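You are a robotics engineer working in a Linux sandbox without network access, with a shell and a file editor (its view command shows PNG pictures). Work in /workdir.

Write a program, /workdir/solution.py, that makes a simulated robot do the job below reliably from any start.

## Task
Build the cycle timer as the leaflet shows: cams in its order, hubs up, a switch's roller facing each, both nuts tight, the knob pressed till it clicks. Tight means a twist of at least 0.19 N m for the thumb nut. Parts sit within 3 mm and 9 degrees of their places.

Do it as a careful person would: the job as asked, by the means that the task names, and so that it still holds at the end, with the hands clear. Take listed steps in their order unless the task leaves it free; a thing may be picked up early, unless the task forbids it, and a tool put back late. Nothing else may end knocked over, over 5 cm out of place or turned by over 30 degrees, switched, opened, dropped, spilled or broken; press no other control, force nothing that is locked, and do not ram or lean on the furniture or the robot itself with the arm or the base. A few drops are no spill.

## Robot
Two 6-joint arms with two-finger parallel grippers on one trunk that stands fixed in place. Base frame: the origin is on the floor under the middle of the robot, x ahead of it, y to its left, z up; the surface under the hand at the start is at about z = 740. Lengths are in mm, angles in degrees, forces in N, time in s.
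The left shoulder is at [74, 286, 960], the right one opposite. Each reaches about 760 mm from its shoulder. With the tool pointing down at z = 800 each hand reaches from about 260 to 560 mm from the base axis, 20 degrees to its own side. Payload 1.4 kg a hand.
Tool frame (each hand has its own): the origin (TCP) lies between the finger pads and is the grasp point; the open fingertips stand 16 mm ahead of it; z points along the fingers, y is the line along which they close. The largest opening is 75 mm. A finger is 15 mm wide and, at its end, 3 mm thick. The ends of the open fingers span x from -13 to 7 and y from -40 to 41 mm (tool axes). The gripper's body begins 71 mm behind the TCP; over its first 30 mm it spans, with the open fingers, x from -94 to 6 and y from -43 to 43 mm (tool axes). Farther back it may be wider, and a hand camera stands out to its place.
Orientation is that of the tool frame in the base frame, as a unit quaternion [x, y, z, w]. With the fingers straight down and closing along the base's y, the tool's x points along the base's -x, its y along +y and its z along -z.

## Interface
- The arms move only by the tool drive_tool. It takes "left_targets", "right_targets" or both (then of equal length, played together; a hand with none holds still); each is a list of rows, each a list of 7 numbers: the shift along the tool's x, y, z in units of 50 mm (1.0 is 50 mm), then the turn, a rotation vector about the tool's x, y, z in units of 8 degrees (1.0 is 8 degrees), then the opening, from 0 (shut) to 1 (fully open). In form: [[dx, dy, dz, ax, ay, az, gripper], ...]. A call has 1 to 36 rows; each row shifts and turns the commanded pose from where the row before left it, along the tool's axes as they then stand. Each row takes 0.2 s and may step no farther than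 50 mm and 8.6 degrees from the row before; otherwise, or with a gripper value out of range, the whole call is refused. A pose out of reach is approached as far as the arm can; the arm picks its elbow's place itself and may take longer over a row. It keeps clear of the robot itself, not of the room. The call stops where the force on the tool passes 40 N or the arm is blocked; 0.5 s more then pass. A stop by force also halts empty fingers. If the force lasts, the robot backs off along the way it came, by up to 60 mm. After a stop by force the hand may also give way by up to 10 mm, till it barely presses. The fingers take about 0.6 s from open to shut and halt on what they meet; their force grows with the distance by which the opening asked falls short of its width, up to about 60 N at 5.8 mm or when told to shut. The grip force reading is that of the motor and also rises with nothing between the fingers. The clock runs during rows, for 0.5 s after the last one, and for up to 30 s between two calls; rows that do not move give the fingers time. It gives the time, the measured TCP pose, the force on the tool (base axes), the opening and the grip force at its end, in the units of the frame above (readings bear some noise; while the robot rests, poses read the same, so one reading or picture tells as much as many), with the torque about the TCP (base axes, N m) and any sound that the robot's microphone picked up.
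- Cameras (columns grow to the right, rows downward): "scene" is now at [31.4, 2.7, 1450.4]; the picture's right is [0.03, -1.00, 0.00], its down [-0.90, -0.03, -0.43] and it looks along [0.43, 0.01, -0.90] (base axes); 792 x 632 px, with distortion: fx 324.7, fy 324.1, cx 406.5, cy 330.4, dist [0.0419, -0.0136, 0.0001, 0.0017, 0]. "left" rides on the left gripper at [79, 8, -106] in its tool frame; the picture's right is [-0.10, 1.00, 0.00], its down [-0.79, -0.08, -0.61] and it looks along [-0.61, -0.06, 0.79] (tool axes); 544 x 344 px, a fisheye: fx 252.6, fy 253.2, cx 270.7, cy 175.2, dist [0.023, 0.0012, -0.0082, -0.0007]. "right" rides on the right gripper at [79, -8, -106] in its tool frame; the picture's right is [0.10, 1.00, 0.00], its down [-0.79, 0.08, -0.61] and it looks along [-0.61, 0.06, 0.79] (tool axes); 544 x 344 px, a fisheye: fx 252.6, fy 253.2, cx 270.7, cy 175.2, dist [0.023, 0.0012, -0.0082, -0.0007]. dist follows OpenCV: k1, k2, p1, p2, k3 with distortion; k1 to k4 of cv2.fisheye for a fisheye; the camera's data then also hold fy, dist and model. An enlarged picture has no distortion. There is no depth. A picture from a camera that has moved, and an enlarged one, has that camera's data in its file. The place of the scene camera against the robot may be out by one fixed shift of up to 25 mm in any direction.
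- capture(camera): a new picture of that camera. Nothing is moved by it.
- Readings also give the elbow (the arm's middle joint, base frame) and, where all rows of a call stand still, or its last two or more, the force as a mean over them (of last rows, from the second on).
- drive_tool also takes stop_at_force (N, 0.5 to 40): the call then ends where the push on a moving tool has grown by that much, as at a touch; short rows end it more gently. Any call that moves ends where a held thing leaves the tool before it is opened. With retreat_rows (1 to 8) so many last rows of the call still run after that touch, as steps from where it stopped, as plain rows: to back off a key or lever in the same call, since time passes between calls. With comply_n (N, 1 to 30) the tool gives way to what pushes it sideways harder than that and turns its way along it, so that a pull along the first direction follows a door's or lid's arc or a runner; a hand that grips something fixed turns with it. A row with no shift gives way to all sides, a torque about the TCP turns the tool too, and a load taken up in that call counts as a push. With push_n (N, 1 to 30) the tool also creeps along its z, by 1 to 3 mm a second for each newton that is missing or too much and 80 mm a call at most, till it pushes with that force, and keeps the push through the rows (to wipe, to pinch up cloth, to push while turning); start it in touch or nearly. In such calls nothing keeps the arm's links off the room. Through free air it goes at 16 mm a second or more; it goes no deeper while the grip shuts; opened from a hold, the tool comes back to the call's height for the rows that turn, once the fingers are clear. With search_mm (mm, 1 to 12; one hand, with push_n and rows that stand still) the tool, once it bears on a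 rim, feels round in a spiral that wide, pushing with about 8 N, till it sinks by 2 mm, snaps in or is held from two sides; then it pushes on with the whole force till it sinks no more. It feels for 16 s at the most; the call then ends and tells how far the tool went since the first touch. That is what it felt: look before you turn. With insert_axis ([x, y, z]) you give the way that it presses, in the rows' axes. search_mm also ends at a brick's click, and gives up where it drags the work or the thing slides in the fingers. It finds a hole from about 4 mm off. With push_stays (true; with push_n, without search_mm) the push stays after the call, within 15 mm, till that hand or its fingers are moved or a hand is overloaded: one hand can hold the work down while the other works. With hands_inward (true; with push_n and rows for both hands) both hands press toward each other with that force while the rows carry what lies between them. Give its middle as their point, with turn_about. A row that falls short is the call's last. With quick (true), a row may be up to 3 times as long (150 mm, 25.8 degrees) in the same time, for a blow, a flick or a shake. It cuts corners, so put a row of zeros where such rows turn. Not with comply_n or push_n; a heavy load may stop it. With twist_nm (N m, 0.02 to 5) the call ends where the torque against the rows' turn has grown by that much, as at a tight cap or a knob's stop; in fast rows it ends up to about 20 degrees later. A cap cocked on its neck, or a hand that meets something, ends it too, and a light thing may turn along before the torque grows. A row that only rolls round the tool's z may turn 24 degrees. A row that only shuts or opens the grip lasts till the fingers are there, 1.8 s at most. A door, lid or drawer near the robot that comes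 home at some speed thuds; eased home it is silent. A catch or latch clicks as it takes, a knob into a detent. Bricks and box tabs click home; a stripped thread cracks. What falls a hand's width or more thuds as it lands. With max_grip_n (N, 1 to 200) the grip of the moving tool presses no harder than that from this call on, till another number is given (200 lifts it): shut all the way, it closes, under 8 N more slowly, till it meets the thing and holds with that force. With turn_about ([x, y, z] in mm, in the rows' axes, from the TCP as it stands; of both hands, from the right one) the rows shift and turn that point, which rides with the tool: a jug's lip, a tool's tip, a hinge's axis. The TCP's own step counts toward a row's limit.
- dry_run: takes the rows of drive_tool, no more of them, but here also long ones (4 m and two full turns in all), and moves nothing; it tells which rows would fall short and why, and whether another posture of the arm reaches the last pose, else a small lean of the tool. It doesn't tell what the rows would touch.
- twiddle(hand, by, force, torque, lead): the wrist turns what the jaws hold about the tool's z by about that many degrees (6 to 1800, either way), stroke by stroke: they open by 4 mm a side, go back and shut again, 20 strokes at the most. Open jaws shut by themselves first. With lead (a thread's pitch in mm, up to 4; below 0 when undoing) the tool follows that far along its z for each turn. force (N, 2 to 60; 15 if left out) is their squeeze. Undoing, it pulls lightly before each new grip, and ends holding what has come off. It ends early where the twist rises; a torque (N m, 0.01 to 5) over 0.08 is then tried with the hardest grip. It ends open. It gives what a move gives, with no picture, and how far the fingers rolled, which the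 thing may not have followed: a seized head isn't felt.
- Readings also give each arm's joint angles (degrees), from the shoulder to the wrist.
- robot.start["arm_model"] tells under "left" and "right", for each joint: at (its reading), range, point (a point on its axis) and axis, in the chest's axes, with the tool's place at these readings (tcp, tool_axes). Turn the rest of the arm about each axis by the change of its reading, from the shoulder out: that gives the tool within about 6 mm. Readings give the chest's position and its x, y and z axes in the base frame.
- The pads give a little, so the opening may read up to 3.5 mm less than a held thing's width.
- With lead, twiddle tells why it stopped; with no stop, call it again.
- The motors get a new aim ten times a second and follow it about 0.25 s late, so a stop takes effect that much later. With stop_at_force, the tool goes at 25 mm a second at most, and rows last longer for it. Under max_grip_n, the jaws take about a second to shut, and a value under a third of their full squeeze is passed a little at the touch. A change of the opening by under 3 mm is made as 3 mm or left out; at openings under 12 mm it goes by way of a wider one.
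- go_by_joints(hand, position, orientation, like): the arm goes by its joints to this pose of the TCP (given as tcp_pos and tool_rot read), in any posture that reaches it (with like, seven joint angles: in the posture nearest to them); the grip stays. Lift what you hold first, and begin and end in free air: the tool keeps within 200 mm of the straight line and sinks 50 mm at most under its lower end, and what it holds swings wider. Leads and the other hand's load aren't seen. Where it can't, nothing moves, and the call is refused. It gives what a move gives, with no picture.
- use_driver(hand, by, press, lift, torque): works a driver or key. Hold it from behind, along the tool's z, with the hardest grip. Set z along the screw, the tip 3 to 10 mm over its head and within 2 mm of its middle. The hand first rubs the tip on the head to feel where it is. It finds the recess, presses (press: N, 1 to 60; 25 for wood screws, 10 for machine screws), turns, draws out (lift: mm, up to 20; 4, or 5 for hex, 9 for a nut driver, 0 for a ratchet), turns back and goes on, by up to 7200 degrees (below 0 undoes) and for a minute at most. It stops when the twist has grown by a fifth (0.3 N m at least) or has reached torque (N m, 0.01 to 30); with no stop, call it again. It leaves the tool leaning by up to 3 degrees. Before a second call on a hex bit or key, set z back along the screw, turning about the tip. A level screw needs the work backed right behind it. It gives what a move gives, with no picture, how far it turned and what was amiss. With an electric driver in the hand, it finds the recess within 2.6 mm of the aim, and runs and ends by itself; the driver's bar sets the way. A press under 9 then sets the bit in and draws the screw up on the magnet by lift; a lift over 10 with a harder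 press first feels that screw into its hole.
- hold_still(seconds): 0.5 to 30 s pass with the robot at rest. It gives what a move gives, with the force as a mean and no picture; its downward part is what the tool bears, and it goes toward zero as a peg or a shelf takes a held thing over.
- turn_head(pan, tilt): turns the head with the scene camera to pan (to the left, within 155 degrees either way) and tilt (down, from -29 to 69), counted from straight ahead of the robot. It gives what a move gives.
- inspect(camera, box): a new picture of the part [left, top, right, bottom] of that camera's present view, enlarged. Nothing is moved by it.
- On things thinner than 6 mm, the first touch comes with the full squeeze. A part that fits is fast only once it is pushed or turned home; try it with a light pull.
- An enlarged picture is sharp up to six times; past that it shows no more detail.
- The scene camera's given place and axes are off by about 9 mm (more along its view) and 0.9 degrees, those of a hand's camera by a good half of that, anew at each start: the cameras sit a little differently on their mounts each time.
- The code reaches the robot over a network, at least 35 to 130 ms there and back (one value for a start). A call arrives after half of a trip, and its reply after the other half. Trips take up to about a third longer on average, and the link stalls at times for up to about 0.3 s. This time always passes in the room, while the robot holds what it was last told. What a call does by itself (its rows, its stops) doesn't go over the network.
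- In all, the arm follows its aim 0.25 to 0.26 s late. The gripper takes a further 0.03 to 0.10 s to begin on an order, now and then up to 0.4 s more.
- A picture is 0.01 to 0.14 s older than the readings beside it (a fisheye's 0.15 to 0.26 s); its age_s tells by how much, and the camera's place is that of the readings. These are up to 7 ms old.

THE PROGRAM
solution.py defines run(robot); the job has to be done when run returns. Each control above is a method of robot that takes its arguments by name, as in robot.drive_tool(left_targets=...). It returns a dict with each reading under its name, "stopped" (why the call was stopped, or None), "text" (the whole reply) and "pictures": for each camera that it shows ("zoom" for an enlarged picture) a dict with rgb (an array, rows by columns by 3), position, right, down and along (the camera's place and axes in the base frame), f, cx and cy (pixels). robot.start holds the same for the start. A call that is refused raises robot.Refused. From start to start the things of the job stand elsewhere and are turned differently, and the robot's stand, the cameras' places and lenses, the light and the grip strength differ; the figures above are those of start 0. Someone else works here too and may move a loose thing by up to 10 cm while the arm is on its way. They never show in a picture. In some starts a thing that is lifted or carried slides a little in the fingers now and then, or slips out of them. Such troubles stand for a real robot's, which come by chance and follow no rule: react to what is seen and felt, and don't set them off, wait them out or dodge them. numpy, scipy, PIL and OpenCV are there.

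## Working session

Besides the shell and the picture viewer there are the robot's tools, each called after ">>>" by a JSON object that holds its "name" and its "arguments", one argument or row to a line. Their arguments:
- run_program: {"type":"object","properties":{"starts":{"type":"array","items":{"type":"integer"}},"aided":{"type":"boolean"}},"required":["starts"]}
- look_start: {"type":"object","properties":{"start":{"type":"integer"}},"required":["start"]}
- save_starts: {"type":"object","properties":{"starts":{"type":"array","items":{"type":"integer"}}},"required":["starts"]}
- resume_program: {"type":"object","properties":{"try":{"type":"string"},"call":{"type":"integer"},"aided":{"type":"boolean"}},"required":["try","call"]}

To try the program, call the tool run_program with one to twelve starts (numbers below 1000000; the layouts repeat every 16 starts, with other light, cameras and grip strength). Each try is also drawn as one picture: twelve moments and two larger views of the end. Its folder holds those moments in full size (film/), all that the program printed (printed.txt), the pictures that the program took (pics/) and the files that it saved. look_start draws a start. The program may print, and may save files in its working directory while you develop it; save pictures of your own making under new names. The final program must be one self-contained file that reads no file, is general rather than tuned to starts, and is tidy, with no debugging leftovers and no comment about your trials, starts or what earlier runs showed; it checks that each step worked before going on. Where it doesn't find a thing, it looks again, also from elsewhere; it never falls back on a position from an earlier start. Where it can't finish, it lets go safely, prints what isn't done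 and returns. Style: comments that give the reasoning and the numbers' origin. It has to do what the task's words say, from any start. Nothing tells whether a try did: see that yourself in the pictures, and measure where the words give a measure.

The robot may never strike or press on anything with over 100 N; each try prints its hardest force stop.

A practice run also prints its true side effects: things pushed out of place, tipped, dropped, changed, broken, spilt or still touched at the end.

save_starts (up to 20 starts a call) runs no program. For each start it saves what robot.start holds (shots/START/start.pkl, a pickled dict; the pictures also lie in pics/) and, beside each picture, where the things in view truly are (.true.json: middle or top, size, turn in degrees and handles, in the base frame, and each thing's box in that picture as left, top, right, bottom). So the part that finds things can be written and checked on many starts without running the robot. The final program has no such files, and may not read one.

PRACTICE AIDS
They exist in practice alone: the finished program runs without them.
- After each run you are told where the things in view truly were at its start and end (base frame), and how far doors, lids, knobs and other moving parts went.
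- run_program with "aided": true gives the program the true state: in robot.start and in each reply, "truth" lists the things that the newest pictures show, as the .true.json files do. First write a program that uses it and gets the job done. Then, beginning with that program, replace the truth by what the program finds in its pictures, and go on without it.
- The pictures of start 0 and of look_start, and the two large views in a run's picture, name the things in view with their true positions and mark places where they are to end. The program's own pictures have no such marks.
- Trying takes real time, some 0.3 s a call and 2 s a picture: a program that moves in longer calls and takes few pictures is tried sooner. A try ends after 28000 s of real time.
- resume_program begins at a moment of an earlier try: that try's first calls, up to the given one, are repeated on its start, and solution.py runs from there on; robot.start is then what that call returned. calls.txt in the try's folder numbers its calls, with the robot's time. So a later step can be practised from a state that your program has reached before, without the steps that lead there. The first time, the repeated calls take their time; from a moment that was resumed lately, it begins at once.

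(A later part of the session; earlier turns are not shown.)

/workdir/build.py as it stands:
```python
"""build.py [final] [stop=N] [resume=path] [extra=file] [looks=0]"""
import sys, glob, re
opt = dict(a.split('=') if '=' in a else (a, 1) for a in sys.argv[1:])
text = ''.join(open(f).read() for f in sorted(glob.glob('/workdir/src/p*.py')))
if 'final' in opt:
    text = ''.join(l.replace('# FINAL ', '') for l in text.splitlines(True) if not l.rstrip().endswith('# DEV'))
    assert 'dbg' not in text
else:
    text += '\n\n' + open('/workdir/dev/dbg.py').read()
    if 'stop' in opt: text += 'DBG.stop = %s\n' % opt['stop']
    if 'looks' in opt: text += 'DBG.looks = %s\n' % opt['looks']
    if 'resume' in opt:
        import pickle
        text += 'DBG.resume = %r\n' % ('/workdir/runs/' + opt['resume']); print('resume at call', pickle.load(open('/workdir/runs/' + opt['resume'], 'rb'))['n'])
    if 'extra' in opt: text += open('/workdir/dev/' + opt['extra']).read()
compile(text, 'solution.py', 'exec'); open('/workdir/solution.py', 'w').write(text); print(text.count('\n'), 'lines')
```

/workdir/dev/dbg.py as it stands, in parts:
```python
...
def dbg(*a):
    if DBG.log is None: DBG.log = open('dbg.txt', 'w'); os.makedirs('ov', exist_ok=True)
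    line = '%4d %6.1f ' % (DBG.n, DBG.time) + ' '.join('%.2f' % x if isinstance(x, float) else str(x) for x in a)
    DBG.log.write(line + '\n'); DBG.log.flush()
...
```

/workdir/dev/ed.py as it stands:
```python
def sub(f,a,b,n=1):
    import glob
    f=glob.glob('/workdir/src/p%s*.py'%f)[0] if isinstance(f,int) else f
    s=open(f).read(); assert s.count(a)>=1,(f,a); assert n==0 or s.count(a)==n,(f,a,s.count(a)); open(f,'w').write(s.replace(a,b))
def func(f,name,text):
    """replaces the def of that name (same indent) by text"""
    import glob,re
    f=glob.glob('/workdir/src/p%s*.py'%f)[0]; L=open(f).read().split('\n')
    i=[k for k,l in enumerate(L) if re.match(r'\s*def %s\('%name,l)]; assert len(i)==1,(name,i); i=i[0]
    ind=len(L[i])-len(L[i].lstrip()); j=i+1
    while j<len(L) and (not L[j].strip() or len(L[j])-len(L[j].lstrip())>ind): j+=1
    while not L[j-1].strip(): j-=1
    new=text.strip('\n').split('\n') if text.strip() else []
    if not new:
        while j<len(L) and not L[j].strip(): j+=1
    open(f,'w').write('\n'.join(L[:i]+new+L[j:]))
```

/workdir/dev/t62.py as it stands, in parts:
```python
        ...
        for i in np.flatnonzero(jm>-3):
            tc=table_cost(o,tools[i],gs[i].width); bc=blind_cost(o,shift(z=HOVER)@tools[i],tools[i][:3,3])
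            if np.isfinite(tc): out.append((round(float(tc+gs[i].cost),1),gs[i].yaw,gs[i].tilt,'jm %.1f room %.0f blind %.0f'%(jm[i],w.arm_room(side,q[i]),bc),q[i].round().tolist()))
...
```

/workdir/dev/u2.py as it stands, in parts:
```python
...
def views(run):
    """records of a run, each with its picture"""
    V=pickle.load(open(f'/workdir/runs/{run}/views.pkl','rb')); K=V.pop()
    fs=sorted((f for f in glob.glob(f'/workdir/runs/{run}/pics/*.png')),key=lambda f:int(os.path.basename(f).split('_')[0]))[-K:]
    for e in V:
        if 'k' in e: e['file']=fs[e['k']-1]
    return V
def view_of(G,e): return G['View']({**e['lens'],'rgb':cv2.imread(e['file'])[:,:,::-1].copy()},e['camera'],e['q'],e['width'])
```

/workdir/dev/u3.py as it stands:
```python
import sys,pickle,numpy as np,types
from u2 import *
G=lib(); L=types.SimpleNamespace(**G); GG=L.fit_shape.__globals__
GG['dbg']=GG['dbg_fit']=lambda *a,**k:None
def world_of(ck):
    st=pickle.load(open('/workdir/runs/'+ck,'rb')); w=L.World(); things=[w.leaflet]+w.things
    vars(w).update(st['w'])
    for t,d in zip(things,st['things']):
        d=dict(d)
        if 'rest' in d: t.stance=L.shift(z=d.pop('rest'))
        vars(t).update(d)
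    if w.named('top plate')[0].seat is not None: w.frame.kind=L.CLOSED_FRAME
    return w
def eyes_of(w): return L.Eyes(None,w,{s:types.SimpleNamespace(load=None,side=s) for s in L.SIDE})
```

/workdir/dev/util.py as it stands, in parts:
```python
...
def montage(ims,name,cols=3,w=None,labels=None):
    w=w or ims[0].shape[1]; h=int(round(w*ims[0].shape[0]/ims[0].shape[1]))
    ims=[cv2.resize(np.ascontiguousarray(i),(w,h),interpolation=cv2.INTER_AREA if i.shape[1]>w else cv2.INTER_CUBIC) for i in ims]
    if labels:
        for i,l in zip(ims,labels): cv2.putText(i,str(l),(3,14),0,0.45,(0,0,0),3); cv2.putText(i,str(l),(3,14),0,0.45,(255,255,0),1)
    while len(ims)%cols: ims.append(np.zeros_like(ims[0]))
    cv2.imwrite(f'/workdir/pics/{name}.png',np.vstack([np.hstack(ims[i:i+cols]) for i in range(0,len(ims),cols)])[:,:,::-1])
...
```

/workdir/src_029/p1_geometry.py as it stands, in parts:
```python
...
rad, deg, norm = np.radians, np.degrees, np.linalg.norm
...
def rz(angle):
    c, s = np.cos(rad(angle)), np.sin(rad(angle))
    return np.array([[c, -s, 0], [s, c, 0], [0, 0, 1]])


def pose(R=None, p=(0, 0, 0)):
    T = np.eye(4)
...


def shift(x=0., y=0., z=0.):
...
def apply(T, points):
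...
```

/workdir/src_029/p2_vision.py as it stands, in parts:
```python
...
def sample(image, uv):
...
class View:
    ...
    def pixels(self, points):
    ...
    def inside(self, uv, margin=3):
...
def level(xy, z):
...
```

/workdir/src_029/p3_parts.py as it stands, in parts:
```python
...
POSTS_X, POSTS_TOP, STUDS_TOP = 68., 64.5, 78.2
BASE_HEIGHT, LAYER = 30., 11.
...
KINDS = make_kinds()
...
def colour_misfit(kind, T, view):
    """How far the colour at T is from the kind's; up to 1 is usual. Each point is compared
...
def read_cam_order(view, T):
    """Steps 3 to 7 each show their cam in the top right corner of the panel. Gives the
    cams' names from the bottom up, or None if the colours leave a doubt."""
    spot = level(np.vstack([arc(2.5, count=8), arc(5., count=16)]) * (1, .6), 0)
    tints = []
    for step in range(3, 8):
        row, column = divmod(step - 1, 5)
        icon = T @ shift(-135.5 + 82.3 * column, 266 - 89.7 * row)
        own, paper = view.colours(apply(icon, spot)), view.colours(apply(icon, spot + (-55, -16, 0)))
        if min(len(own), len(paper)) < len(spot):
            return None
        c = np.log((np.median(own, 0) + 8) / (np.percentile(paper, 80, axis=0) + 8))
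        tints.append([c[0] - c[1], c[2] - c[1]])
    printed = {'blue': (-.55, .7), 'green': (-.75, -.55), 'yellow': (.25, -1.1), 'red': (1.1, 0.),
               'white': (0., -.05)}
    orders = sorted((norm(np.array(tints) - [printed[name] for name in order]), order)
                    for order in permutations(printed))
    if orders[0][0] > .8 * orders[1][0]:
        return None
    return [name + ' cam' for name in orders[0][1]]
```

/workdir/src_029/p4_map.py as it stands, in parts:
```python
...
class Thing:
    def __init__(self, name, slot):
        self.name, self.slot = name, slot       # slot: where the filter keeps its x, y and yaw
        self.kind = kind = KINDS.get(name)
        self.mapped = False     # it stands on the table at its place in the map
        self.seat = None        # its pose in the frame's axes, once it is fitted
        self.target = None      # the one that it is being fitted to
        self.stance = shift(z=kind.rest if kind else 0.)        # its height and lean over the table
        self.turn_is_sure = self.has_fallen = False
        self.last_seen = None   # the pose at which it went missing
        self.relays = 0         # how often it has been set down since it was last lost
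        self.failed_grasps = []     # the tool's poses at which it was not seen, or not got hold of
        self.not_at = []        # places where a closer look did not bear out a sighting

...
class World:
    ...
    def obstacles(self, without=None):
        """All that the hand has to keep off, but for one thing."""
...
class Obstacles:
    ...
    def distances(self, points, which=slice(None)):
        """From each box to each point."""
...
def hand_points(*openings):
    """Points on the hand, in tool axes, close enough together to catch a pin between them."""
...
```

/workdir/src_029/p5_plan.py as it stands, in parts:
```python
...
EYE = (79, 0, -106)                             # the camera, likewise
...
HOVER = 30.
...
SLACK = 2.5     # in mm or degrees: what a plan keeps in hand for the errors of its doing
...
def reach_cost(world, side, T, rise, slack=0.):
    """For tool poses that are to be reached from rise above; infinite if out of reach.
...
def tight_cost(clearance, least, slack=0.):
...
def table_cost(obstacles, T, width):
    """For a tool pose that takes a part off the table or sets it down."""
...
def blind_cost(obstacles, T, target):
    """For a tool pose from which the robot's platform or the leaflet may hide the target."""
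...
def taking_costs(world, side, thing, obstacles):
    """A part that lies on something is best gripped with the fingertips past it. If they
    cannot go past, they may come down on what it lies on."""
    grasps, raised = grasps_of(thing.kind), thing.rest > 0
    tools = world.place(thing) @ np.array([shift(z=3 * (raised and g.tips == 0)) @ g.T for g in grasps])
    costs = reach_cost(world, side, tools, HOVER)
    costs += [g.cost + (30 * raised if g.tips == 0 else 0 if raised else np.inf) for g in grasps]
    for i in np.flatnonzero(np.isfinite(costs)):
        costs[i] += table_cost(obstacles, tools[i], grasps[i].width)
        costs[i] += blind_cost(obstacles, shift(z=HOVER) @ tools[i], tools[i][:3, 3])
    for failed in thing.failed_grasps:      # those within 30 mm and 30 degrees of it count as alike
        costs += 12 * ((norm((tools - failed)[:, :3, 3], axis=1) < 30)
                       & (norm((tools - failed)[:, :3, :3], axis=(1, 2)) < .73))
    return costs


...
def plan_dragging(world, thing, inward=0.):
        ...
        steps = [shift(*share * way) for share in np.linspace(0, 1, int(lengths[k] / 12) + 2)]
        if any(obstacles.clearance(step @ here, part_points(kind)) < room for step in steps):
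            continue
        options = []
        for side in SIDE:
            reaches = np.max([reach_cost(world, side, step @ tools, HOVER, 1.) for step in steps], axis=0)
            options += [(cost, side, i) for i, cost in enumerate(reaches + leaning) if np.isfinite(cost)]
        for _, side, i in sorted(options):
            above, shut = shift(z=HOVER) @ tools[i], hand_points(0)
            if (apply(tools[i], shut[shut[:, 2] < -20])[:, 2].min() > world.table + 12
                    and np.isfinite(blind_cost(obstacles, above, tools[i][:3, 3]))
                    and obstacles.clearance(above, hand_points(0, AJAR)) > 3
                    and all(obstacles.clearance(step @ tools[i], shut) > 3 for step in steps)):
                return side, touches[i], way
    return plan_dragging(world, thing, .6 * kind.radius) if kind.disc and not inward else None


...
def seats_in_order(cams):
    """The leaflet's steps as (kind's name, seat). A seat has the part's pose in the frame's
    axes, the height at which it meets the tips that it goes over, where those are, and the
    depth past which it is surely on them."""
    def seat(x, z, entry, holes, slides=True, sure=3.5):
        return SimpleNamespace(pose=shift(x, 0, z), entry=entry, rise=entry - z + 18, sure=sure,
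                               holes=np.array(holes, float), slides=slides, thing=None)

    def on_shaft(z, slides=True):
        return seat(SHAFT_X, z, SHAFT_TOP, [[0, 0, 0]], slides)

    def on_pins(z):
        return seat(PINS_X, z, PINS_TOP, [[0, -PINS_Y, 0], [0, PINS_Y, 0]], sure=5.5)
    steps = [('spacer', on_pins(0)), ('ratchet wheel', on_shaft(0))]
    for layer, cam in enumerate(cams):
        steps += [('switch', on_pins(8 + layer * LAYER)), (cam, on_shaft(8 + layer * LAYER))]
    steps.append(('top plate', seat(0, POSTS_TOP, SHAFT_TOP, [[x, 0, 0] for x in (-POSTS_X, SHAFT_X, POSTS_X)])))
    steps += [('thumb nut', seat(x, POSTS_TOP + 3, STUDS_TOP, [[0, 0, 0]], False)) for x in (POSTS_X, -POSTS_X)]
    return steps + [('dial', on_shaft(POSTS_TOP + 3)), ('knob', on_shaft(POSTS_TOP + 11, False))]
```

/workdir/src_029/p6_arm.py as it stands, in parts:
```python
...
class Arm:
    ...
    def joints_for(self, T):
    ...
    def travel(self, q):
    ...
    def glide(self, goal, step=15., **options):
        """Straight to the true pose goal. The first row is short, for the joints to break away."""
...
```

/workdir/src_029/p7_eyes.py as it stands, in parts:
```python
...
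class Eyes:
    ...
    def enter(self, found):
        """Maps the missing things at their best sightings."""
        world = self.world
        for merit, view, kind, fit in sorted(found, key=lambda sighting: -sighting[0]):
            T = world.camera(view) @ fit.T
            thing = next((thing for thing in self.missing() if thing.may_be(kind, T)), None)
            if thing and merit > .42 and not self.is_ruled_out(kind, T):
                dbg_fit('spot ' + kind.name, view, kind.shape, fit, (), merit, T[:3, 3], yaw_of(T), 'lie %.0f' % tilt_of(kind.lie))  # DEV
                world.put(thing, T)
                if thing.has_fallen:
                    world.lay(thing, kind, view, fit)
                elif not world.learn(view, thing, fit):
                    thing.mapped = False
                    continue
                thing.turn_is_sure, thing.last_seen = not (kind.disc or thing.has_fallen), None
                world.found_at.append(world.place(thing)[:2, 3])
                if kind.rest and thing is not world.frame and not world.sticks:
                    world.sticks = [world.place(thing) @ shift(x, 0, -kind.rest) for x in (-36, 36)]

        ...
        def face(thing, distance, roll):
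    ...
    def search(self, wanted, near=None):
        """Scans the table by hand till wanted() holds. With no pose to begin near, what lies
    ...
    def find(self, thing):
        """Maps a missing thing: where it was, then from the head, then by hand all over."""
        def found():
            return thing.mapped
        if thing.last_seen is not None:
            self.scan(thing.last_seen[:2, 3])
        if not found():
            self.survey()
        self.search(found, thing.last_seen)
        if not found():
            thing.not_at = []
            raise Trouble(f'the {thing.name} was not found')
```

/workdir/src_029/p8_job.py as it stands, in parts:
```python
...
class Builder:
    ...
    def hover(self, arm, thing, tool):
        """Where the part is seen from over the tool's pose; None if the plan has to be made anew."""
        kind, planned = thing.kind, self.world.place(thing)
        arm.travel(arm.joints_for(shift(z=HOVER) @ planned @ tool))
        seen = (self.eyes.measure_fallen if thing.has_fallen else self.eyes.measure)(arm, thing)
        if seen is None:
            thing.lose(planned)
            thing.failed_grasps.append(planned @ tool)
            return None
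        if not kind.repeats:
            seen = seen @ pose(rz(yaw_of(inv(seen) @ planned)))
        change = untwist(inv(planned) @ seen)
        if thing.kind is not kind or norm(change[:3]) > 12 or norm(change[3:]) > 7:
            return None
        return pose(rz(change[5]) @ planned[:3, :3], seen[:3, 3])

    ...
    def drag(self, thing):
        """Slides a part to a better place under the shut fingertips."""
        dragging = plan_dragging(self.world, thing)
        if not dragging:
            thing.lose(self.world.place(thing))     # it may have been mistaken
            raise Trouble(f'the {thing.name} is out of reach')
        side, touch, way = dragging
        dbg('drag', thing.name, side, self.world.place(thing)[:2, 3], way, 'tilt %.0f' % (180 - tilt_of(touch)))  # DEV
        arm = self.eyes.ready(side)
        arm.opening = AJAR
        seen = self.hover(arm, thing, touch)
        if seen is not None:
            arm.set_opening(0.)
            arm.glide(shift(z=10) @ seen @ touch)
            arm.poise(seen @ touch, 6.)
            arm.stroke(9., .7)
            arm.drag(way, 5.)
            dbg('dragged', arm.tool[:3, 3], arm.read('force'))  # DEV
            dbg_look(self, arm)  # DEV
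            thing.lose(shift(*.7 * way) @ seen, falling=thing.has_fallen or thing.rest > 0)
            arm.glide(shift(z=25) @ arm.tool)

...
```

View /workdir/pics/a.png

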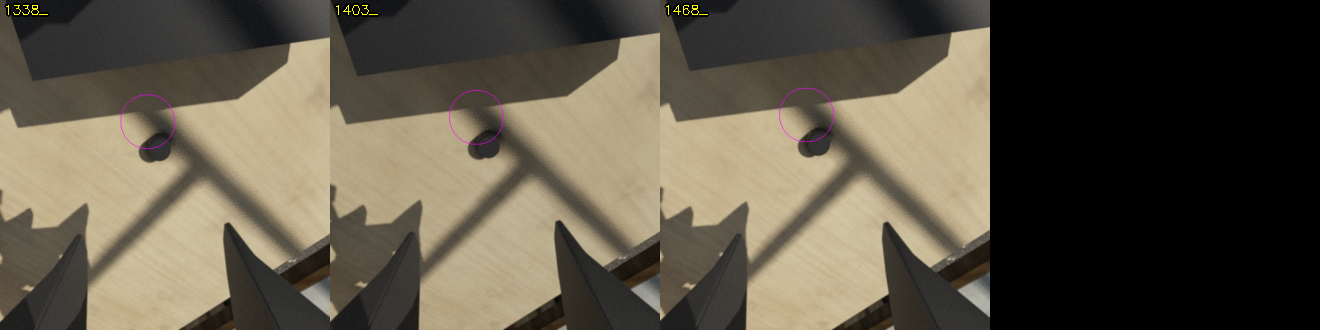

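```bash
cd /workdir/dev; cat > t64.py <<'E'
from u3 import *
globals().update(G)
import collections
S=collections.defaultdict(list)
for run in sorted(glob.glob('/workdir/runs/02[49]_*')):
    for e in views(os.path.basename(run)):
        w=e['name'].split(' ',1)
        if w[0] in('spot','measure') and w[1]!='frame' and e['score']>.5:
            kind=KINDS[w[1]]; view=view_of(G,e); T=e['T']
            bearing = kind.face[:, :2] / norm(kind.face[:, :2], axis=1)[:, None]
            beside = level(bearing * ((bearing @ kind.outline.T).max(1)[:, None] + 10), -kind.rest)
            uv = view.pixels(apply(T, np.stack([kind.face, beside])))
            own, table = sample(view.rgb, uv)[:, view.inside(uv, 0).all(0)] + 8.
            c = np.log(own / table); S[w[1]].append([*np.median([c[:, 0] - c[:, 1], c[:, 2] - c[:, 1], c.mean(1)], axis=1),colour_misfit(kind,T,view)])
np.set_printoptions(precision=2,suppress=True,linewidth=200)
for k,v in S.items(): v=np.array(v); print('%-13s'%k,len(v),KINDS[k].colour,'med',np.median(v,0),'lo',np.percentile(v,3,0)[:3],'hi',np.percentile(v,97,0))
E
python3 t64.py; cd ..; grep -E "^ *[0-9]+ +[0-9.]+ (miss|CONTACT|WIGGLED|TROUBLE|STOPPED|plan|grip|turn cost)" runs/029_start64/dbg.txt | awk '/plan thumb/{f=1} f' | grep -v " miss " | cut -c1-150 | sed -n '1,30p'
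```

```text
spacer        67 (0.43, -0.42, -0.55) med [ 0.37 -0.25 -0.5   0.58] lo [-0.01 -0.44 -0.64] hi [0.47 0.01 0.02 2.14]
switch        373 (-0.06, 0.16, -1.2) med [-0.05  0.14 -0.98  0.42] lo [-0.12 -0.02 -1.39] hi [0.01 0.23 0.04 1.79]
blue cam      56 (-0.6, 0.7, -0.5) med [-0.52  0.69 -0.42  0.46] lo [-0.69 -0.01 -0.75] hi [0.01 0.81 0.03 2.4 ]
green cam     55 (-0.8, -0.45, -0.55) med [-0.7  -0.29 -0.27  0.96] lo [-0.88 -0.49 -0.65] hi [0.01 0.02 0.12 2.43]
white cam     54 (-0.05, 0.13, 0.2) med [-0.04  0.09  0.17  0.39] lo [-0.08 -0.01 -0.18] hi [0.01 0.18 0.4  1.03]
thumb nut     130 (0.12, -0.66, -0.4) med [ 0.06 -0.53 -0.19  0.85] lo [-0.02 -0.81 -0.83] hi [0.23 0.01 0.15 2.13]
knob          50 (-0.06, 0.14, -1.3) med [-0.02  0.09 -0.65  0.98] lo [-0.12 -0.04 -1.49] hi [0.17 0.23 0.04 3.63]
red cam       60 (1.0, 0, -0.65) med [ 0.9   0.01 -0.44  0.51] lo [-0.01 -0.03 -0.71] hi [1.11 0.12 0.02 2.5 ]
top plate     75 (0.07, -0.44, -0.3) med [ 0.   -0.28 -0.01  0.94] lo [-0.06 -0.43 -0.25] hi [0.05 0.01 0.25 1.81]
ratchet wheel 55 (-0.08, 0.17, -0.4) med [-0.09  0.17 -0.32  0.39] lo [-0.14 -0.01 -0.61] hi [0.3  0.25 0.11 2.77]
yellow cam    55 (0.08, -1.0, -0.25) med [ 0.07 -0.84 -0.12  0.51] lo [-0.01 -1.14 -0.31] hi [0.17 0.02 0.02 2.36]
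dial          53 (-0.03, 0.02, 0.15) med [-0.03  0.    0.13  0.39] lo [-0.06 -0.05 -0.61] hi [0.02 0.04 0.3  1.54]
 482  743.0 plan thumb nut left cost 3.4 90 (0, 0) [529.3  138.42] None
 489  757.5 grip 23.50 24.54 47.00
 491  758.9 turn cost 0.74 short 1.00
 511  778.5 CONTACT thumb nut [ 2.11  1.67 14.38  0.04 -0.34  0.25] depth -3.7 cam [ -7.28 -81.83] (0, 0)
 514  785.0 WIGGLED thumb nut [ 2.13  0.23 14.56  0.14 -0.85 -0.15] depth -3.9
 530  800.9 CONTACT thumb nut [-0.11  0.57  8.02  0.   -0.03 -0.64] depth 2.7 cam [-10.98 -79.97] (0, 0)
 533  807.2 WIGGLED thumb nut [ 0.27 -1.11  8.74  0.75  0.69  0.01] depth 2.0
 543  816.9 CONTACT thumb nut [ 1.82  3.81 13.79  0.33 -0.53  0.08] depth -3.1 cam [ -9.26 -76.86] (-1.6, 0)
 546  823.2 WIGGLED thumb nut [ 2.16  3.31 14.29  0.49 -0.73  0.36] depth -3.6
 565  842.7 CONTACT thumb nut [ 0.75 -4.   13.57  1.03 -1.04 -0.05] depth -2.9 cam [-11.53 -86.18] (1.6, 0)
 568  849.1 WIGGLED thumb nut [ 1.86 -3.16 14.51 -1.26 -0.37 -0.17] depth -3.8
 575  855.7 CONTACT thumb nut [ 3.42 -0.75 13.83  0.17 -0.34 -0.02] depth -3.1 cam [ -6.92 -81.06] (0, 1.4)
 578  862.1 WIGGLED thumb nut [ 2.99 -1.17 14.39 -0.21 -1.22  0.09] depth -3.7
 588  872.0 CONTACT thumb nut [-0.03 -0.09  8.53 -0.19  0.62 -0.13] depth 2.2 cam [ -8.04 -79.24] (0, -1.4)
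 591  878.4 WIGGLED thumb nut [ 0.4  -1.51  8.97  0.64  0.55 -0.02] depth 1.7
 591  878.4 TROUBLE the thumb nut did not go on 
 600  892.6 plan thumb nut left cost 3.4 90 (0, 0) [337.85 120.4 ] None
 607  903.6 grip 23.50 24.54 46.40
 609  905.2 turn cost 2.94 short 1.00
 623  922.4 CONTACT thumb nut [-1.21 -2.41  8.58  0.48 -0.61 -0.74] depth 2.1 cam [ -8.3  -87.66] (0, 0)
 626  928.8 WIGGLED thumb nut [-0.66 -2.11  8.99  0.24 -0.42  0.56] depth 1.7
 639  942.0 CONTACT thumb nut [-2.05  1.92 14.51 -0.09  0.44  0.07] depth -3.8 cam [ -5.53 -79.53] (0, 0)
 642  948.4 WIGGLED thumb nut [-2.1   1.66 14.45 -0.42  0.65  0.25] depth -3.8
 652  958.0 CONTACT thumb nut [-0.72 -2.09  8.52  0.1  -0.35 -0.08] depth 2.2 cam [ -5.89 -81.58] (-1.6, 0)
 655  964.3 WIGGLED thumb nut [-1.09 -1.75  8.97  0.1  -0.12  0.28] depth 1.7
 665  973.9 CONTACT thumb nut [-0.81  0.5   7.71  0.21 -0.02  0.33] depth 3.0 cam [ -3.36 -76.21] (1.6, 0)
 668  980.2 WIGGLED thumb nut [-0.73  0.51  7.24  0.25  0.01 -0.22] depth 3.5
 690 1002.4 CONTACT thumb nut [-0.7  -1.13  7.42 -0.39 -0.62 -1.  ] depth 3.3 cam [ -5.18 -73.17] (0, 1.4)
 693 1008.7 WIGGLED thumb nut [-1.34  0.92  5.74  0.12  0.27  0.35] depth 5.0
 792 1236.6 plan thumb nut right cost 18.5 30 (30, 0) [578.3  -19.52] None
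```

```bash
cd /workdir; awk '$1>=488 && $1<=514' runs/029_start64/dbg.txt | grep -E "load|pick off|learn frame" | cut -c1-120 | head -14; echo; grep -E "^ *[0-9]+ +[0-9.]+ (CONTACT|WIGGLED|TROUBLE|STOPPED|plan|grip)" runs/029_start66/dbg.txt | awk '/plan thumb/{f=1} /plan dial|drag dial/{f=0} f' | sed 's/cam \[.*\]//; s/thumb nut//; s/ -\?[0-9.]* *-\?[0-9.]* *-\?[0-9.]* *\] depth/] d/' | cut -c1-120 | sed -n '1,40p'
```

```text
 488  755.9 pick off [ 0.81 -4.18 -5.63  0.74  0.39 -0.08]
 491  758.9 fit load thumb nut score 0.53 n 136 [-0.25 -1.72  2.77  0.45  0.3  -0.25]
 494  762.2 fit load thumb nut score 0.66 n 136 [-0.02 -0.68  0.91 -0.33 -0.02  0.21]
 495  762.2 learn frame left score 0.63 surprise 3.0 [ 0.01  2.08 -2.58  0.05  0.39 -0.56]
 498  766.7 fit load thumb nut score 0.68 n 136 [-0.1   0.05 -0.01  0.14  0.25  0.29]
 499  766.7 learn frame left score 0.65 surprise 2.3 [-0.47  1.31 -2.33  0.07  0.   -0.34]
 501  769.9 fit load thumb nut score 0.68 n 136 [-0.   -0.04  0.05 -0.05  0.02  0.16]
 502  769.9 learn frame left score 0.63 surprise 2.0 [-0.33  1.12 -2.11  0.09 -0.01 -0.28]
 504  773.1 fit load thumb nut score 0.67 n 136 [-0.   -0.02  0.02 -0.01  0.01  0.07]
 505  773.1 learn frame left score 0.63 surprise 1.6 [-0.25  0.35 -1.75  0.09 -0.01 -0.2 ]
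 507  776.3 fit load thumb nut score 0.65 n 136 [-0.02 -0.05  0.05 -0.08  0.07  0.14]
 508  776.3 learn frame left score 0.63 surprise 1.5 [-0.38  0.25 -1.65  0.08  0.02 -0.16]
 510  778.5 fit load thumb nut score 0.69 n 136 [-0.02  0.01  0.04  0.02  0.04 -0.01]
 511  778.5 learn frame left score 0.64 surprise 2.9 [ 0.59  1.48 -3.05  0.09 -0.   -0.32]

 543  824.2 plan  left cost 3.4 0 (0, 0) [433.9  311.03] None
 550  837.7 grip 23.80 24.53 45.70
 575  862.9 CONTACT  [ 0.51 -0.64  6.46] d 4.2  (0, 0)
 681 1102.1 plan  left cost 7.7 270 (-10, 0) [409.34  28.6 ] None
 688 1116.4 grip 23.50 24.54 45.90
 710 1137.2 CONTACT  [ 1.8   0.05 15.57 ] d -4.9  (0, 0)
 713 1143.4 WIGGLED  [ 0.07  0.19  8.82] d 1.9
 726 1155.9 CONTACT  [ 2.37  2.26 15.53] d -4.8  (0, 0)
 729 1162.2 WIGGLED  [ 2.34  6.01 15.58 ] d -4.9
 736 1168.5 CONTACT  [-0.16  0.79  9.39] d 1.3  (-1.6, 0)
 739 1174.8 WIGGLED  [ 0.19  0.56  8.62] d 2.1
 755 1190.3 CONTACT  [ 3.01  1.27 15.76 ] d -5.1  (1.6, 0)
 758 1196.5 WIGGLED  [ 3.95  6.1  16.01 ] d -5.3
 777 1215.2 CONTACT  [-0.1   0.62  9.43] d 1.3  (0, 1.4)
 780 1221.6 WIGGLED  [-0.37  0.57  9.61] d 1.1
 790 1230.9 CONTACT  [ 2.9  -0.73 15.23 ] d -4.5  (0, -1.4)
 793 1237.2 WIGGLED  [ 3.57  5.09 15.24 ] d -4.5
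 793 1237.2 TROUBLE the  did not go on 
 802 1250.3 plan  left cost 7.6 270 (-10, 0) [491.26  -1.48] None
 809 1259.8 grip 23.50 24.54 45.80
 813 1264.2 STOPPED drive_tool stopped in row 4 (left hand): the held thing left the tool; the commanded pose is now the
 813 1264.2 TROUBLE the left arm was stopped: stopped in row 4 (left hand): the held thing left the tool; the commanded 
 819 1270.7 plan  left cost 31.5 0 (38, 0) [540.03 -24.39] None
 826 1284.9 grip 23.50 24.53 46.40
 838 1312.6 plan  left cost 14.0 180 (38, 0) [469.75 -62.28] None
 843 1328.2 plan  right cost 11.8 0 (0, 0) [477.69 -68.01] None
 852 1350.4 grip 23.80 24.59 45.50
 862 1365.4 plan  left cost 11.8 330 (20, 0) [464.37 -67.98] None
 871 1388.1 grip 23.80 24.54 46.00
 887 1401.1 CONTACT  [ 0.71  0.47  6.48 ] d 4.2  (0, 0)
```

```bash
cd /workdir/dev; awk '$1>=684 && $1<=713' ../runs/029_start66/dbg.txt | grep -E "load|pick off|learn" | cut -c1-110 | sed -n '1,6p;$p'; python3 - <<'E'
from u3 import *
fs=['029_start64/ov/0510_load_thumb_nut.jpg','029_start64/ov/0511_measure_frame.jpg','029_start66/ov/0709_load_thumb_nut.jpg','029_start66/ov/0710_measure_frame.jpg']
montage([cv2.imread('/workdir/runs/'+f)[:,:,::-1].copy() for f in fs],'a',2,544)
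E
```

```text
 684 1109.2 learn thumb nut left score 0.66 surprise 2.3 [-1.24 -0.37  3.26 -0.11 -0.    0.92]
 687 1114.8 pick off [0.23 0.16 0.49 0.07 0.09 0.04]
 690 1118.1 fit load thumb nut score 0.62 n 137 [-0.08  1.04 -0.57 -0.17  0.36  0.33]
 693 1121.7 fit load thumb nut score 0.58 n 137 [-0.02 -0.1  -0.23 -0.1  -0.22  0.29]
 694 1121.7 learn frame left score 0.70 surprise 2.0 [-0.23 -1.47 -2.22 -0.49  0.16  0.15]
 697 1125.9 fit load thumb nut score 0.57 n 137 [ 0.01 -0.    0.    0.01  0.25 -0.16]
 713 1143.4 learn frame left score 0.71 surprise 2.0 [-1.53 -0.7  -1.96 -0.52  0.28  0.08]
```

View /workdir/pics/a.png

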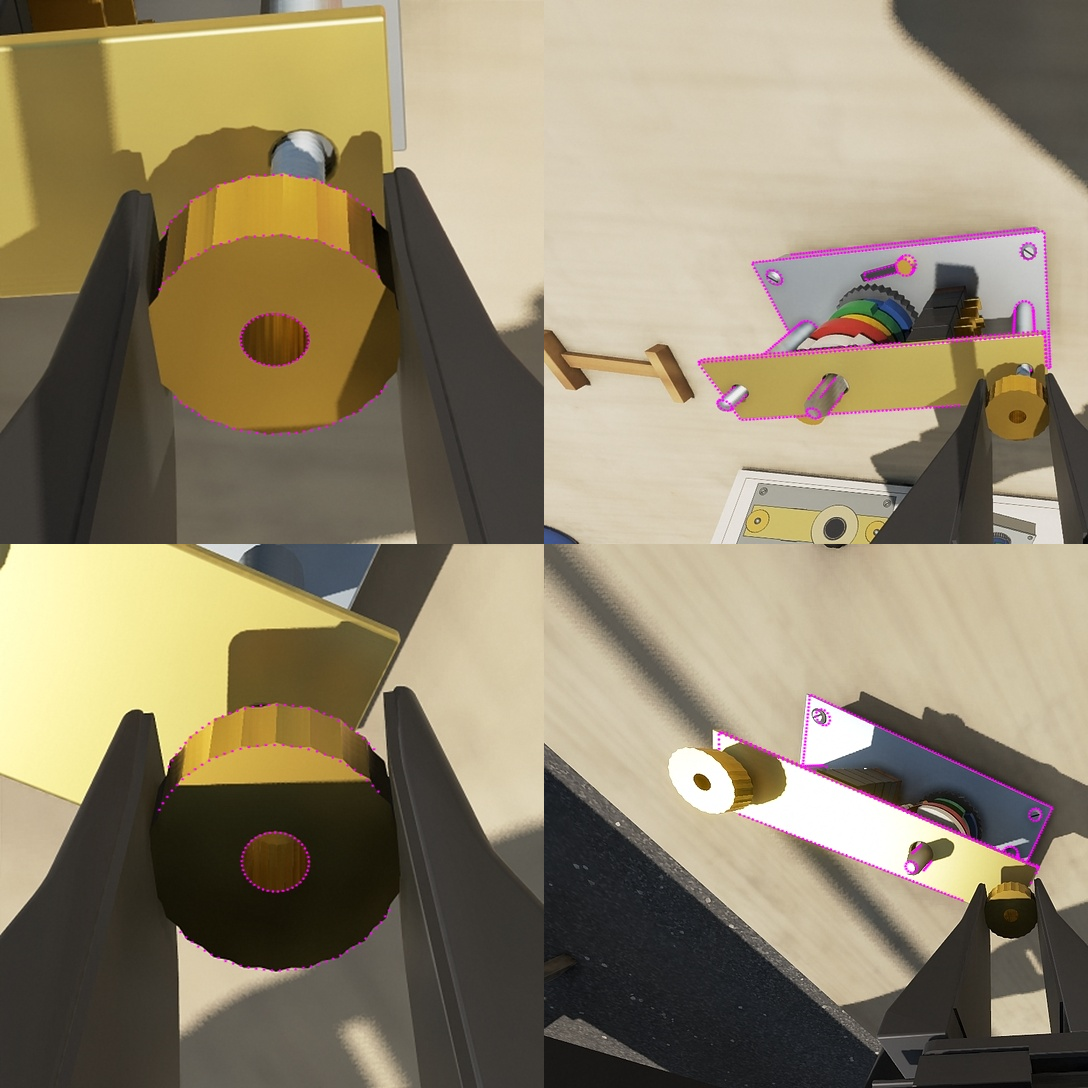

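```bash
cd /workdir/dev; cat > t65.py <<'E'
import re,glob,collections,numpy as np,sys
D=collections.defaultdict(list); F=collections.defaultdict(list)
for run in sorted(glob.glob('/workdir/runs/'+sys.argv[1]+'*')):
    for l in open(run+'/dbg.txt'):
        m=re.search(r'(CONTACT|WIGGLED) ([a-z ]+) \[.*depth (\S+)',l)
        if m: D['cam' if 'cam' in m[2] else m[2]].append(float(m[3]))
print(' '*14+' '.join('%3d'%k for k in range(-6,12)))
for k,v in D.items(): print('%-14s'%k+' '.join('%3s'%(n or '.') for n in np.histogram(v,np.arange(-6,13))[0]))
E
python3 t65.py '02[249]_'; awk '/STEP 12/,/STEP 13/' ../runs/029_start76/dbg.txt | grep -E "CONTACT|WIGGLED|TROUBLE|STOPPED|slid|plan" | sed 's/cam \[.*\]//' | cut -c1-150; grep STOPPED ../runs/029_*/dbg.txt | grep -v "held thing" | cut -c13-170
```

```text
               -6  -5  -4  -3  -2  -1   0   1   2   3   4   5   6   7   8   9  10  11
spacer          .   .   .   .   2   1   .   7   2   1   3   2   2   3   5   2   7   2
ratchet wheel   .   .   .   .   .   8   .   .   .   1   .   1   5   3   9   4   4   1
switch          .   .   .   .   .   2  10  11  18   2   5  11  13  18  30  31  21   7
cam             .   .   .   .   .   3   3   .   1   1   2   3   7  21  35  43  16   6
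top plate       .   .   .   .   .   .   .   .   .   .   1   .   1   .  11   9   5   2
thumb nut       2   5  13  17  22   1   1   7   9  22  31   9   1   1   .   .   .   .
dial            .   .   .   3   3   .   .   .   .   .   .   4   2   4   5   7   2   .
knob            .   .   .   .   .   .   .   .   .   .   2   1   2   7  11   1   .   .
 503  778.8 plan top plate right cost 13.8 0 (0, 0) [ 524.56 -165.06] [340. 120.]
 519  814.8 plan top plate left cost 4.1 180 (0, 0) [338.51 118.41] None
 556  864.4 CONTACT top plate [-1.26 -1.33 19.37 -0.57 -0.51  0.06] depth 4.7  (0, 0)
 557  866.6 slid [ 0.34 -0.8  13.46 -0.07 -0.38 -0.1 ] short 1.00 [2.0, 1.4, 9.2]
 557  866.6 TROUBLE the top plate stuck on its way down 
 566  883.5 plan top plate left cost 4.1 180 (0, 0) [373.08 117.55] None
 586  907.7 CONTACT top plate [-0.47 -1.23 15.86 -2.49  1.08  0.19] depth 8.2  (0, 0)
 587  910.0 slid [-0.12  0.32  0.79  0.27 -0.01 -0.16] short 1.00 [2.9, -0.7, -0.8]
start66/dbg.txt: 402  606.1 STOPPED drive_tool stopped in row 1 (right hand): the force on the tool passed its limit at 40 N (the readings are from after the 
```

```bash
cd /workdir; awk '$1>=397 && $1<=404' runs/029_start66/dbg.txt | grep -vE "learn|route" | cut -c1-175; grep -B5 "passed its limit" runs/024_start61/dbg.txt | grep -E "stroke|pick off|settle|put" | cut -c1-175; grep -h "pick off" runs/029_*/dbg.txt | sed 's/.*\[//; s/\]//' | python3 -c "
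import sys,numpy as np
a=np.loadtxt(sys.stdin); print(len(a)); print(np.percentile(a[:,:3],[0,2,10,50,90,98,100],axis=0).round(1).T)"; grep -h -B1 "pick off" runs/029_*/dbg.txt | grep stroke | sed 's/.*, //; s/\]//' | sort -n | awk '{a[NR]=$1} END{print a[1],a[int(NR*.1)],a[int(NR/2)],a[int(NR*.9)],a[NR]}'
```

```text
 398  599.6 fit measure switch score 0.77 n 274 misfit 0.14 spread [1.56 2.08 1.51 0.43 0.34 0.61]
 400  603.7 settle [ 0.07  0.09  0.02 -0.06  0.01 -0.18] droop [-0.01  0.17  0.12 -0.08 -0.05  0.02] at [ 20.  30. 121.  27.  -2.  99.]
 401  605.3 stroke 2.17 [ 0.04  0.9  -0.3   0.32 -0.01  0.21] aim 1.96 [-0.8, -2.0, 6.8]
 401  605.3 pick off [ 0.85  1.13 -1.32 -0.11  0.02 -0.08]
 402  606.1 STOPPED drive_tool stopped in row 1 (right hand): the force on the tool passed its limit at 40 N (the readings are from after the stop); the commanded pose is now 
 403  607.4 grip 35.30 36.00 45.60
 214  318.4 stroke 2.10 [-0.05  0.9   0.11 -0.21  0.   -0.04] aim 1.76 [-1.4, 0.3, 5.3]
 214  318.4 pick off [-1.27  0.26 -0.79 -0.04 -0.14  0.  ]
270
[[-5.  -3.1 -2.  -0.5  0.6  1.4  2.1]
 [-4.2 -2.6 -1.4  0.   1.3  2.2  3.6]
 [-5.6 -3.4 -2.1 -0.7  0.4  1.1  3.8]]
-0.8 2.0 4.0 6.8 9.4
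```

```bash
cd /workdir/dev; python3 - <<'E'
from ed import *
sub(5,'''    steps += [('thumb nut', seat(x, POSTS_TOP + 3, STUDS_TOP, [[0, 0, 0]], False)) for x in (POSTS_X, -POSTS_X)]
''','''    # A nut meets its stud's point 2.3 mm over the thread, and drops 6.5 mm from there.
    steps += [('thumb nut', seat(x, POSTS_TOP + 3, STUDS_TOP + 2.3, [[0, 0, 0]], False, 2.8))
              for x in (POSTS_X, -POSTS_X)]
''')
func(5,'blind_cost','''def lookout(obstacles, T):
    """A cost, and the tool's pose for a look at what it is to touch at T: right above, or
    farther out if the robot's platform would hide it from there."""
    options = []
    for out in (0, 25, 50):
        above = shift(out, 0, HOVER) @ T
        free = obstacles.distances(np.linspace(apply(above, EYE), T[:3, 3], 20), slice(2)).min()
        options.append((tight_cost(free / 2, 2.) + .04 * out, above))
        if free > 18:
            break
    return min(options, key=lambda option: option[0])
''')
sub(5,'''        costs[i] += table_cost(obstacles, tools[i], grasps[i].width)
        costs[i] += blind_cost(obstacles, shift(z=HOVER) @ tools[i], tools[i][:3, 3])
''','''        costs[i] += table_cost(obstacles, tools[i], grasps[i].width) + lookout(obstacles, tools[i])[0]
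''')
sub(5,'''            above, shut = shift(z=HOVER) @ tools[i], hand_points(0)
''','''            (blindness, above), shut = lookout(obstacles, tools[i]), hand_points(0)
''')
sub(5,"and np.isfinite(blind_cost(obstacles, above, tools[i][:3, 3]))\n                    and ","and np.isfinite(blindness) and ")
sub(8,'''        arm.travel(arm.joints_for(shift(z=HOVER) @ planned @ tool))
''','''        above, (_, look) = shift(z=HOVER) @ planned @ tool, lookout(self.world.obstacles(), planned @ tool)
        arm.travel(arm.joints_for(look))
''')
sub(8,'''            return None
        return pose(rz(change[5])''','''            return None
        if norm(look - above) > 1:
            arm.glide(above)
        return pose(rz(change[5])''')
sub(8,"falling=thing.has_fallen or thing.rest > 0)","falling=thing.rest + thing.kind.height > LAYER)")
sub(4,'''        self.not_at = []        # places''','''        self.vain_searches = 0
        self.not_at = []        # places''')
sub(7,'''        """Maps the missing things at their best sightings."""''','''        """Maps the missing things at their best sightings. Once a search has been in vain, a
        poorer sighting is worth the closer look that comes before each grasp."""''')
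sub(7,"if thing and merit > .42 and not","if thing and merit > .42 - .06 * min(thing.vain_searches, 2) and not")
sub(7,'''            thing.not_at = []
            raise Trouble''','''            thing.vain_searches += 1
            thing.not_at, thing.has_fallen = [], thing.has_fallen or thing.vain_searches > 1
            raise Trouble''')
E
grep -n "blind_cost" ../src/*.py
```

```text
(no output)
```

```bash
cd /workdir/dev; python3 - <<'E'
from ed import *
sub(5,"def lookout(obstacles, T):","def lookout(world, side, obstacles, T):")
sub(5,"        options.append((tight_cost(free / 2, 2.) + .04 * out, above))\n","        stretch = out and .04 * out + reach_cost(world, side, above, 0., SLACK)\n        options.append((tight_cost(free / 2, 2.) + stretch, above))\n")
sub(5,"lookout(obstacles, tools[i])","lookout(world, side, obstacles, tools[i])",0)
sub(8,'''        above, (_, look) = shift(z=HOVER) @ planned @ tool, lookout(self.world.obstacles(), planned @ tool)
''','''        above = shift(z=HOVER) @ planned @ tool
        _, look = lookout(self.world, arm.side, self.world.obstacles(), planned @ tool)
''')
E
cd ..; python3 build.py looks=0; cat runs/02[249]_*/dbg.txt | python3 -c "
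import sys,re,collections,numpy as np
D=collections.defaultdict(list);S=collections.defaultdict(list)
for l in sys.stdin:
    m=re.search(r'fit measure ([a-z ]+) score (\S+) n \d+ misfit (\S+)',l)
    if m and float(m[2])>.4 and m[1]!='frame': D[m[1]].append((float(m[2]),float(m[3])))
    m=re.search(r'fit spot ([a-z ]+) score (\S+) n \d+ (\S+)',l)
    if m: S[m[1]].append(float(m[3]))
for k,v in D.items(): v=np.array(v); print('%-13s'%k,len(v),'score',np.percentile(v[:,0],[0,10,50]).round(2),'misfit',np.percentile(v[:,1],[50,90,100]).round(2),'merit',np.percentile(S[k],[0,10,50]).round(2))
"; cd dev; python3 t60.py 029_start77 029_start75 > /tmp/a.txt & cd /workdir/dev; python3 t60.py 029_start78 029_start64; wait; cat /tmp/a.txt
```

```text
2770 lines
yellow cam    36 score [0.53 0.62 0.76] misfit [0.3  0.57 0.8 ] merit [0.45 0.67 0.75]
switch        290 score [0.54 0.6  0.7 ] misfit [0.32 0.63 1.2 ] merit [0.47 0.62 0.68]
spacer        48 score [0.41 0.65 0.78] misfit [0.38 0.7  1.74] merit [0.56 0.65 0.76]
ratchet wheel 35 score [0.63 0.71 0.79] misfit [0.24 0.53 0.96] merit [0.46 0.52 0.65]
blue cam      37 score [0.52 0.61 0.71] misfit [0.21 0.46 1.61] merit [0.56 0.73 0.78]
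green cam     37 score [0.49 0.61 0.73] misfit [0.26 1.   1.19] merit [0.68 0.75 0.79]
red cam       44 score [0.49 0.68 0.75] misfit [0.28 0.85 1.26] merit [0.67 0.7  0.76]
white cam     37 score [0.49 0.65 0.72] misfit [0.27 0.41 0.54] merit [0.62 0.69 0.74]
top plate     78 score [0.42 0.44 0.81] misfit [0.8  1.25 1.76] merit [0.56 0.58 0.71]
thumb nut     60 score [0.46 0.58 0.66] misfit [0.55 1.15 1.71] merit [0.43 0.45 0.71]
dial          43 score [0.81 0.85 0.89] misfit [0.39 0.63 1.64] merit [0.66 0.67 0.81]
knob          27 score [0.55 0.61 0.69] misfit [0.48 0.89 1.  ] merit [0.44 0.64 0.73]
029_start78 14 25s  sp:r ra:l sw:r>l bl:l>l sw:l gr:l sw:DRAGr[ 647. -103.] t41 r>l ye:l>l sw:r>l re:l sw:r>l wh:l to:r>l th:l[l225] th:r[l225] di:l kn:lleft
029_start64 0 18s  sp:r ra:l sw:r bl:r sw:r gr:l sw:r ye:l sw:r re:r sw:DRAGr[ 651. -403.] t25 r wh:l to:r0/14>l th:l[l225] th:r30/0[r180] di:l>r kn:lleft
029_start77 13 18s  sp:l>l ra:l>l sw:l>l bl:l sw:l>l gr:l sw:l ye:l sw:r>l re:l sw:r>l wh:l to:r>l th:l[l225] th:l[l225] di:l kn:lleft
029_start75 11 17s  sp:l ra:l>l sw:l bl:l sw:l gr:l sw:l>l ye:l sw:DRAGl[641.  18.] t31 l>l re:l sw:r>l wh:l to:l30/0 th:l[l225] th:l[l225] di:l MISSING knob
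```

```bash
cd /workdir; grep -E "fit measure top plate score 0\.[0-5]" runs/02[249]_*/dbg.txt | sed 's/runs.//; s/.dbg.txt//' | awk '{print $1}' | uniq -c; grep -E "fit (measure|load|seat) [a-z ]+ score 0\.([0-3]|4[0-4])" runs/029_*/dbg.txt | sed 's/runs.029_//; s/.dbg.txt//' | cut -c1-90 | head -30
```

```text
     56 022_start36:
      1 024_start55:
start65: 811 1309.0 fit measure knob score 0.19 n 274 misfit 0.96 spread [ 2.79  2.51  0.8
start65: 811 1309.0 fit measure knob score 0.19 n 274 misfit 0.96 spread [ 2.79  2.51  0.8
start66: 361  543.1 fit load red cam score 0.40 n 303 [ 8.87  3.71 -0.47  1.09 -2.01 -0.04
start67: 625  969.6 fit measure thumb nut score 0.04 n 211 misfit 2.08 spread [ 2.18  2.07
start67: 625  969.6 fit measure thumb nut score 0.06 n 162 misfit 2.04 spread [ 2.18  2.07
start68: 287  440.9 fit measure frame score 0.38 n 661
start69: 942 1448.6 fit measure knob score 0.34 n 278 misfit 0.47 spread [ 2.8   2.69  0.9
start69: 942 1448.6 fit measure knob score 0.34 n 278 misfit 0.47 spread [ 2.8   2.69  0.9
start75:  98  161.3 fit measure spacer score 0.12 n 196 misfit 2.03 spread [2.99 2.67 2.5 
start75:  98  161.3 fit measure spacer score 0.22 n 156 misfit 2.09 spread [2.99 2.67 2.5 
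start75: 104  168.9 fit measure spacer score 0.34 n 195 misfit 0.23 spread [2.97 3.18 2.77
start75: 104  168.9 fit measure spacer score 0.34 n 195 misfit 0.23 spread [2.97 3.18 2.77
start75: 110  174.7 fit measure spacer score 0.41 n 175 misfit 0.28 spread [2.27 2.83 2.59
start75: 564  789.4 fit seat top plate score 0.17 n 217 [-0.    0.08  6.44 -0.03 -0.06 -0.
start75: 567  792.6 fit seat top plate score 0.14 n 247 [-0.02 -0.14 -0.91 -0.   -0.05 -0.
start75: 570  796.9 fit seat top plate score 0.13 n 323 [-0.03  0.21  0.18 -0.04  0.06 -0.
start75: 573  803.8 fit seat top plate score 0.12 n 258 [ 0.02 -0.13 -1.36 -0.02  0.05 -0.
start77: 347  504.8 fit measure switch score 0.05 n 266 misfit 2.41 spread [1.69 1.55 1.13
start77: 347  504.8 fit measure switch score 0.13 n 313 misfit 2.79 spread [1.69 1.55 1.13
start78:  47   81.6 fit measure switch score 0.35 n 312 misfit 0.21 spread [3.58 3.59 1.31
start78: 115  174.5 fit measure switch score 0.02 n 284 misfit 1.78 spread [2.28 2.71 1.75
start78: 115  174.5 fit measure switch score 0.08 n 252 misfit 1.66 spread [2.28 2.71 1.75
```

```bash
cd /workdir
cd dev; python3 - <<'E'
from u3 import *
fs=['65/ov/0811_measure_knob','69/ov/0942_measure_knob','75/ov/0104_measure_spacer','75/ov/0110_measure_spacer','66/ov/0361_load_red_cam','68/ov/0287_measure_frame','78/ov/0047_measure_switch','67/ov/0625_measure_thumb_nut']
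montage([cv2.imread('/workdir/runs/029_start'+f+'.jpg')[:,:,::-1].copy() for f in fs],'a',4,330,[f[:2]+f[6:10] for f in fs])
E
```

```text
(no output)
```

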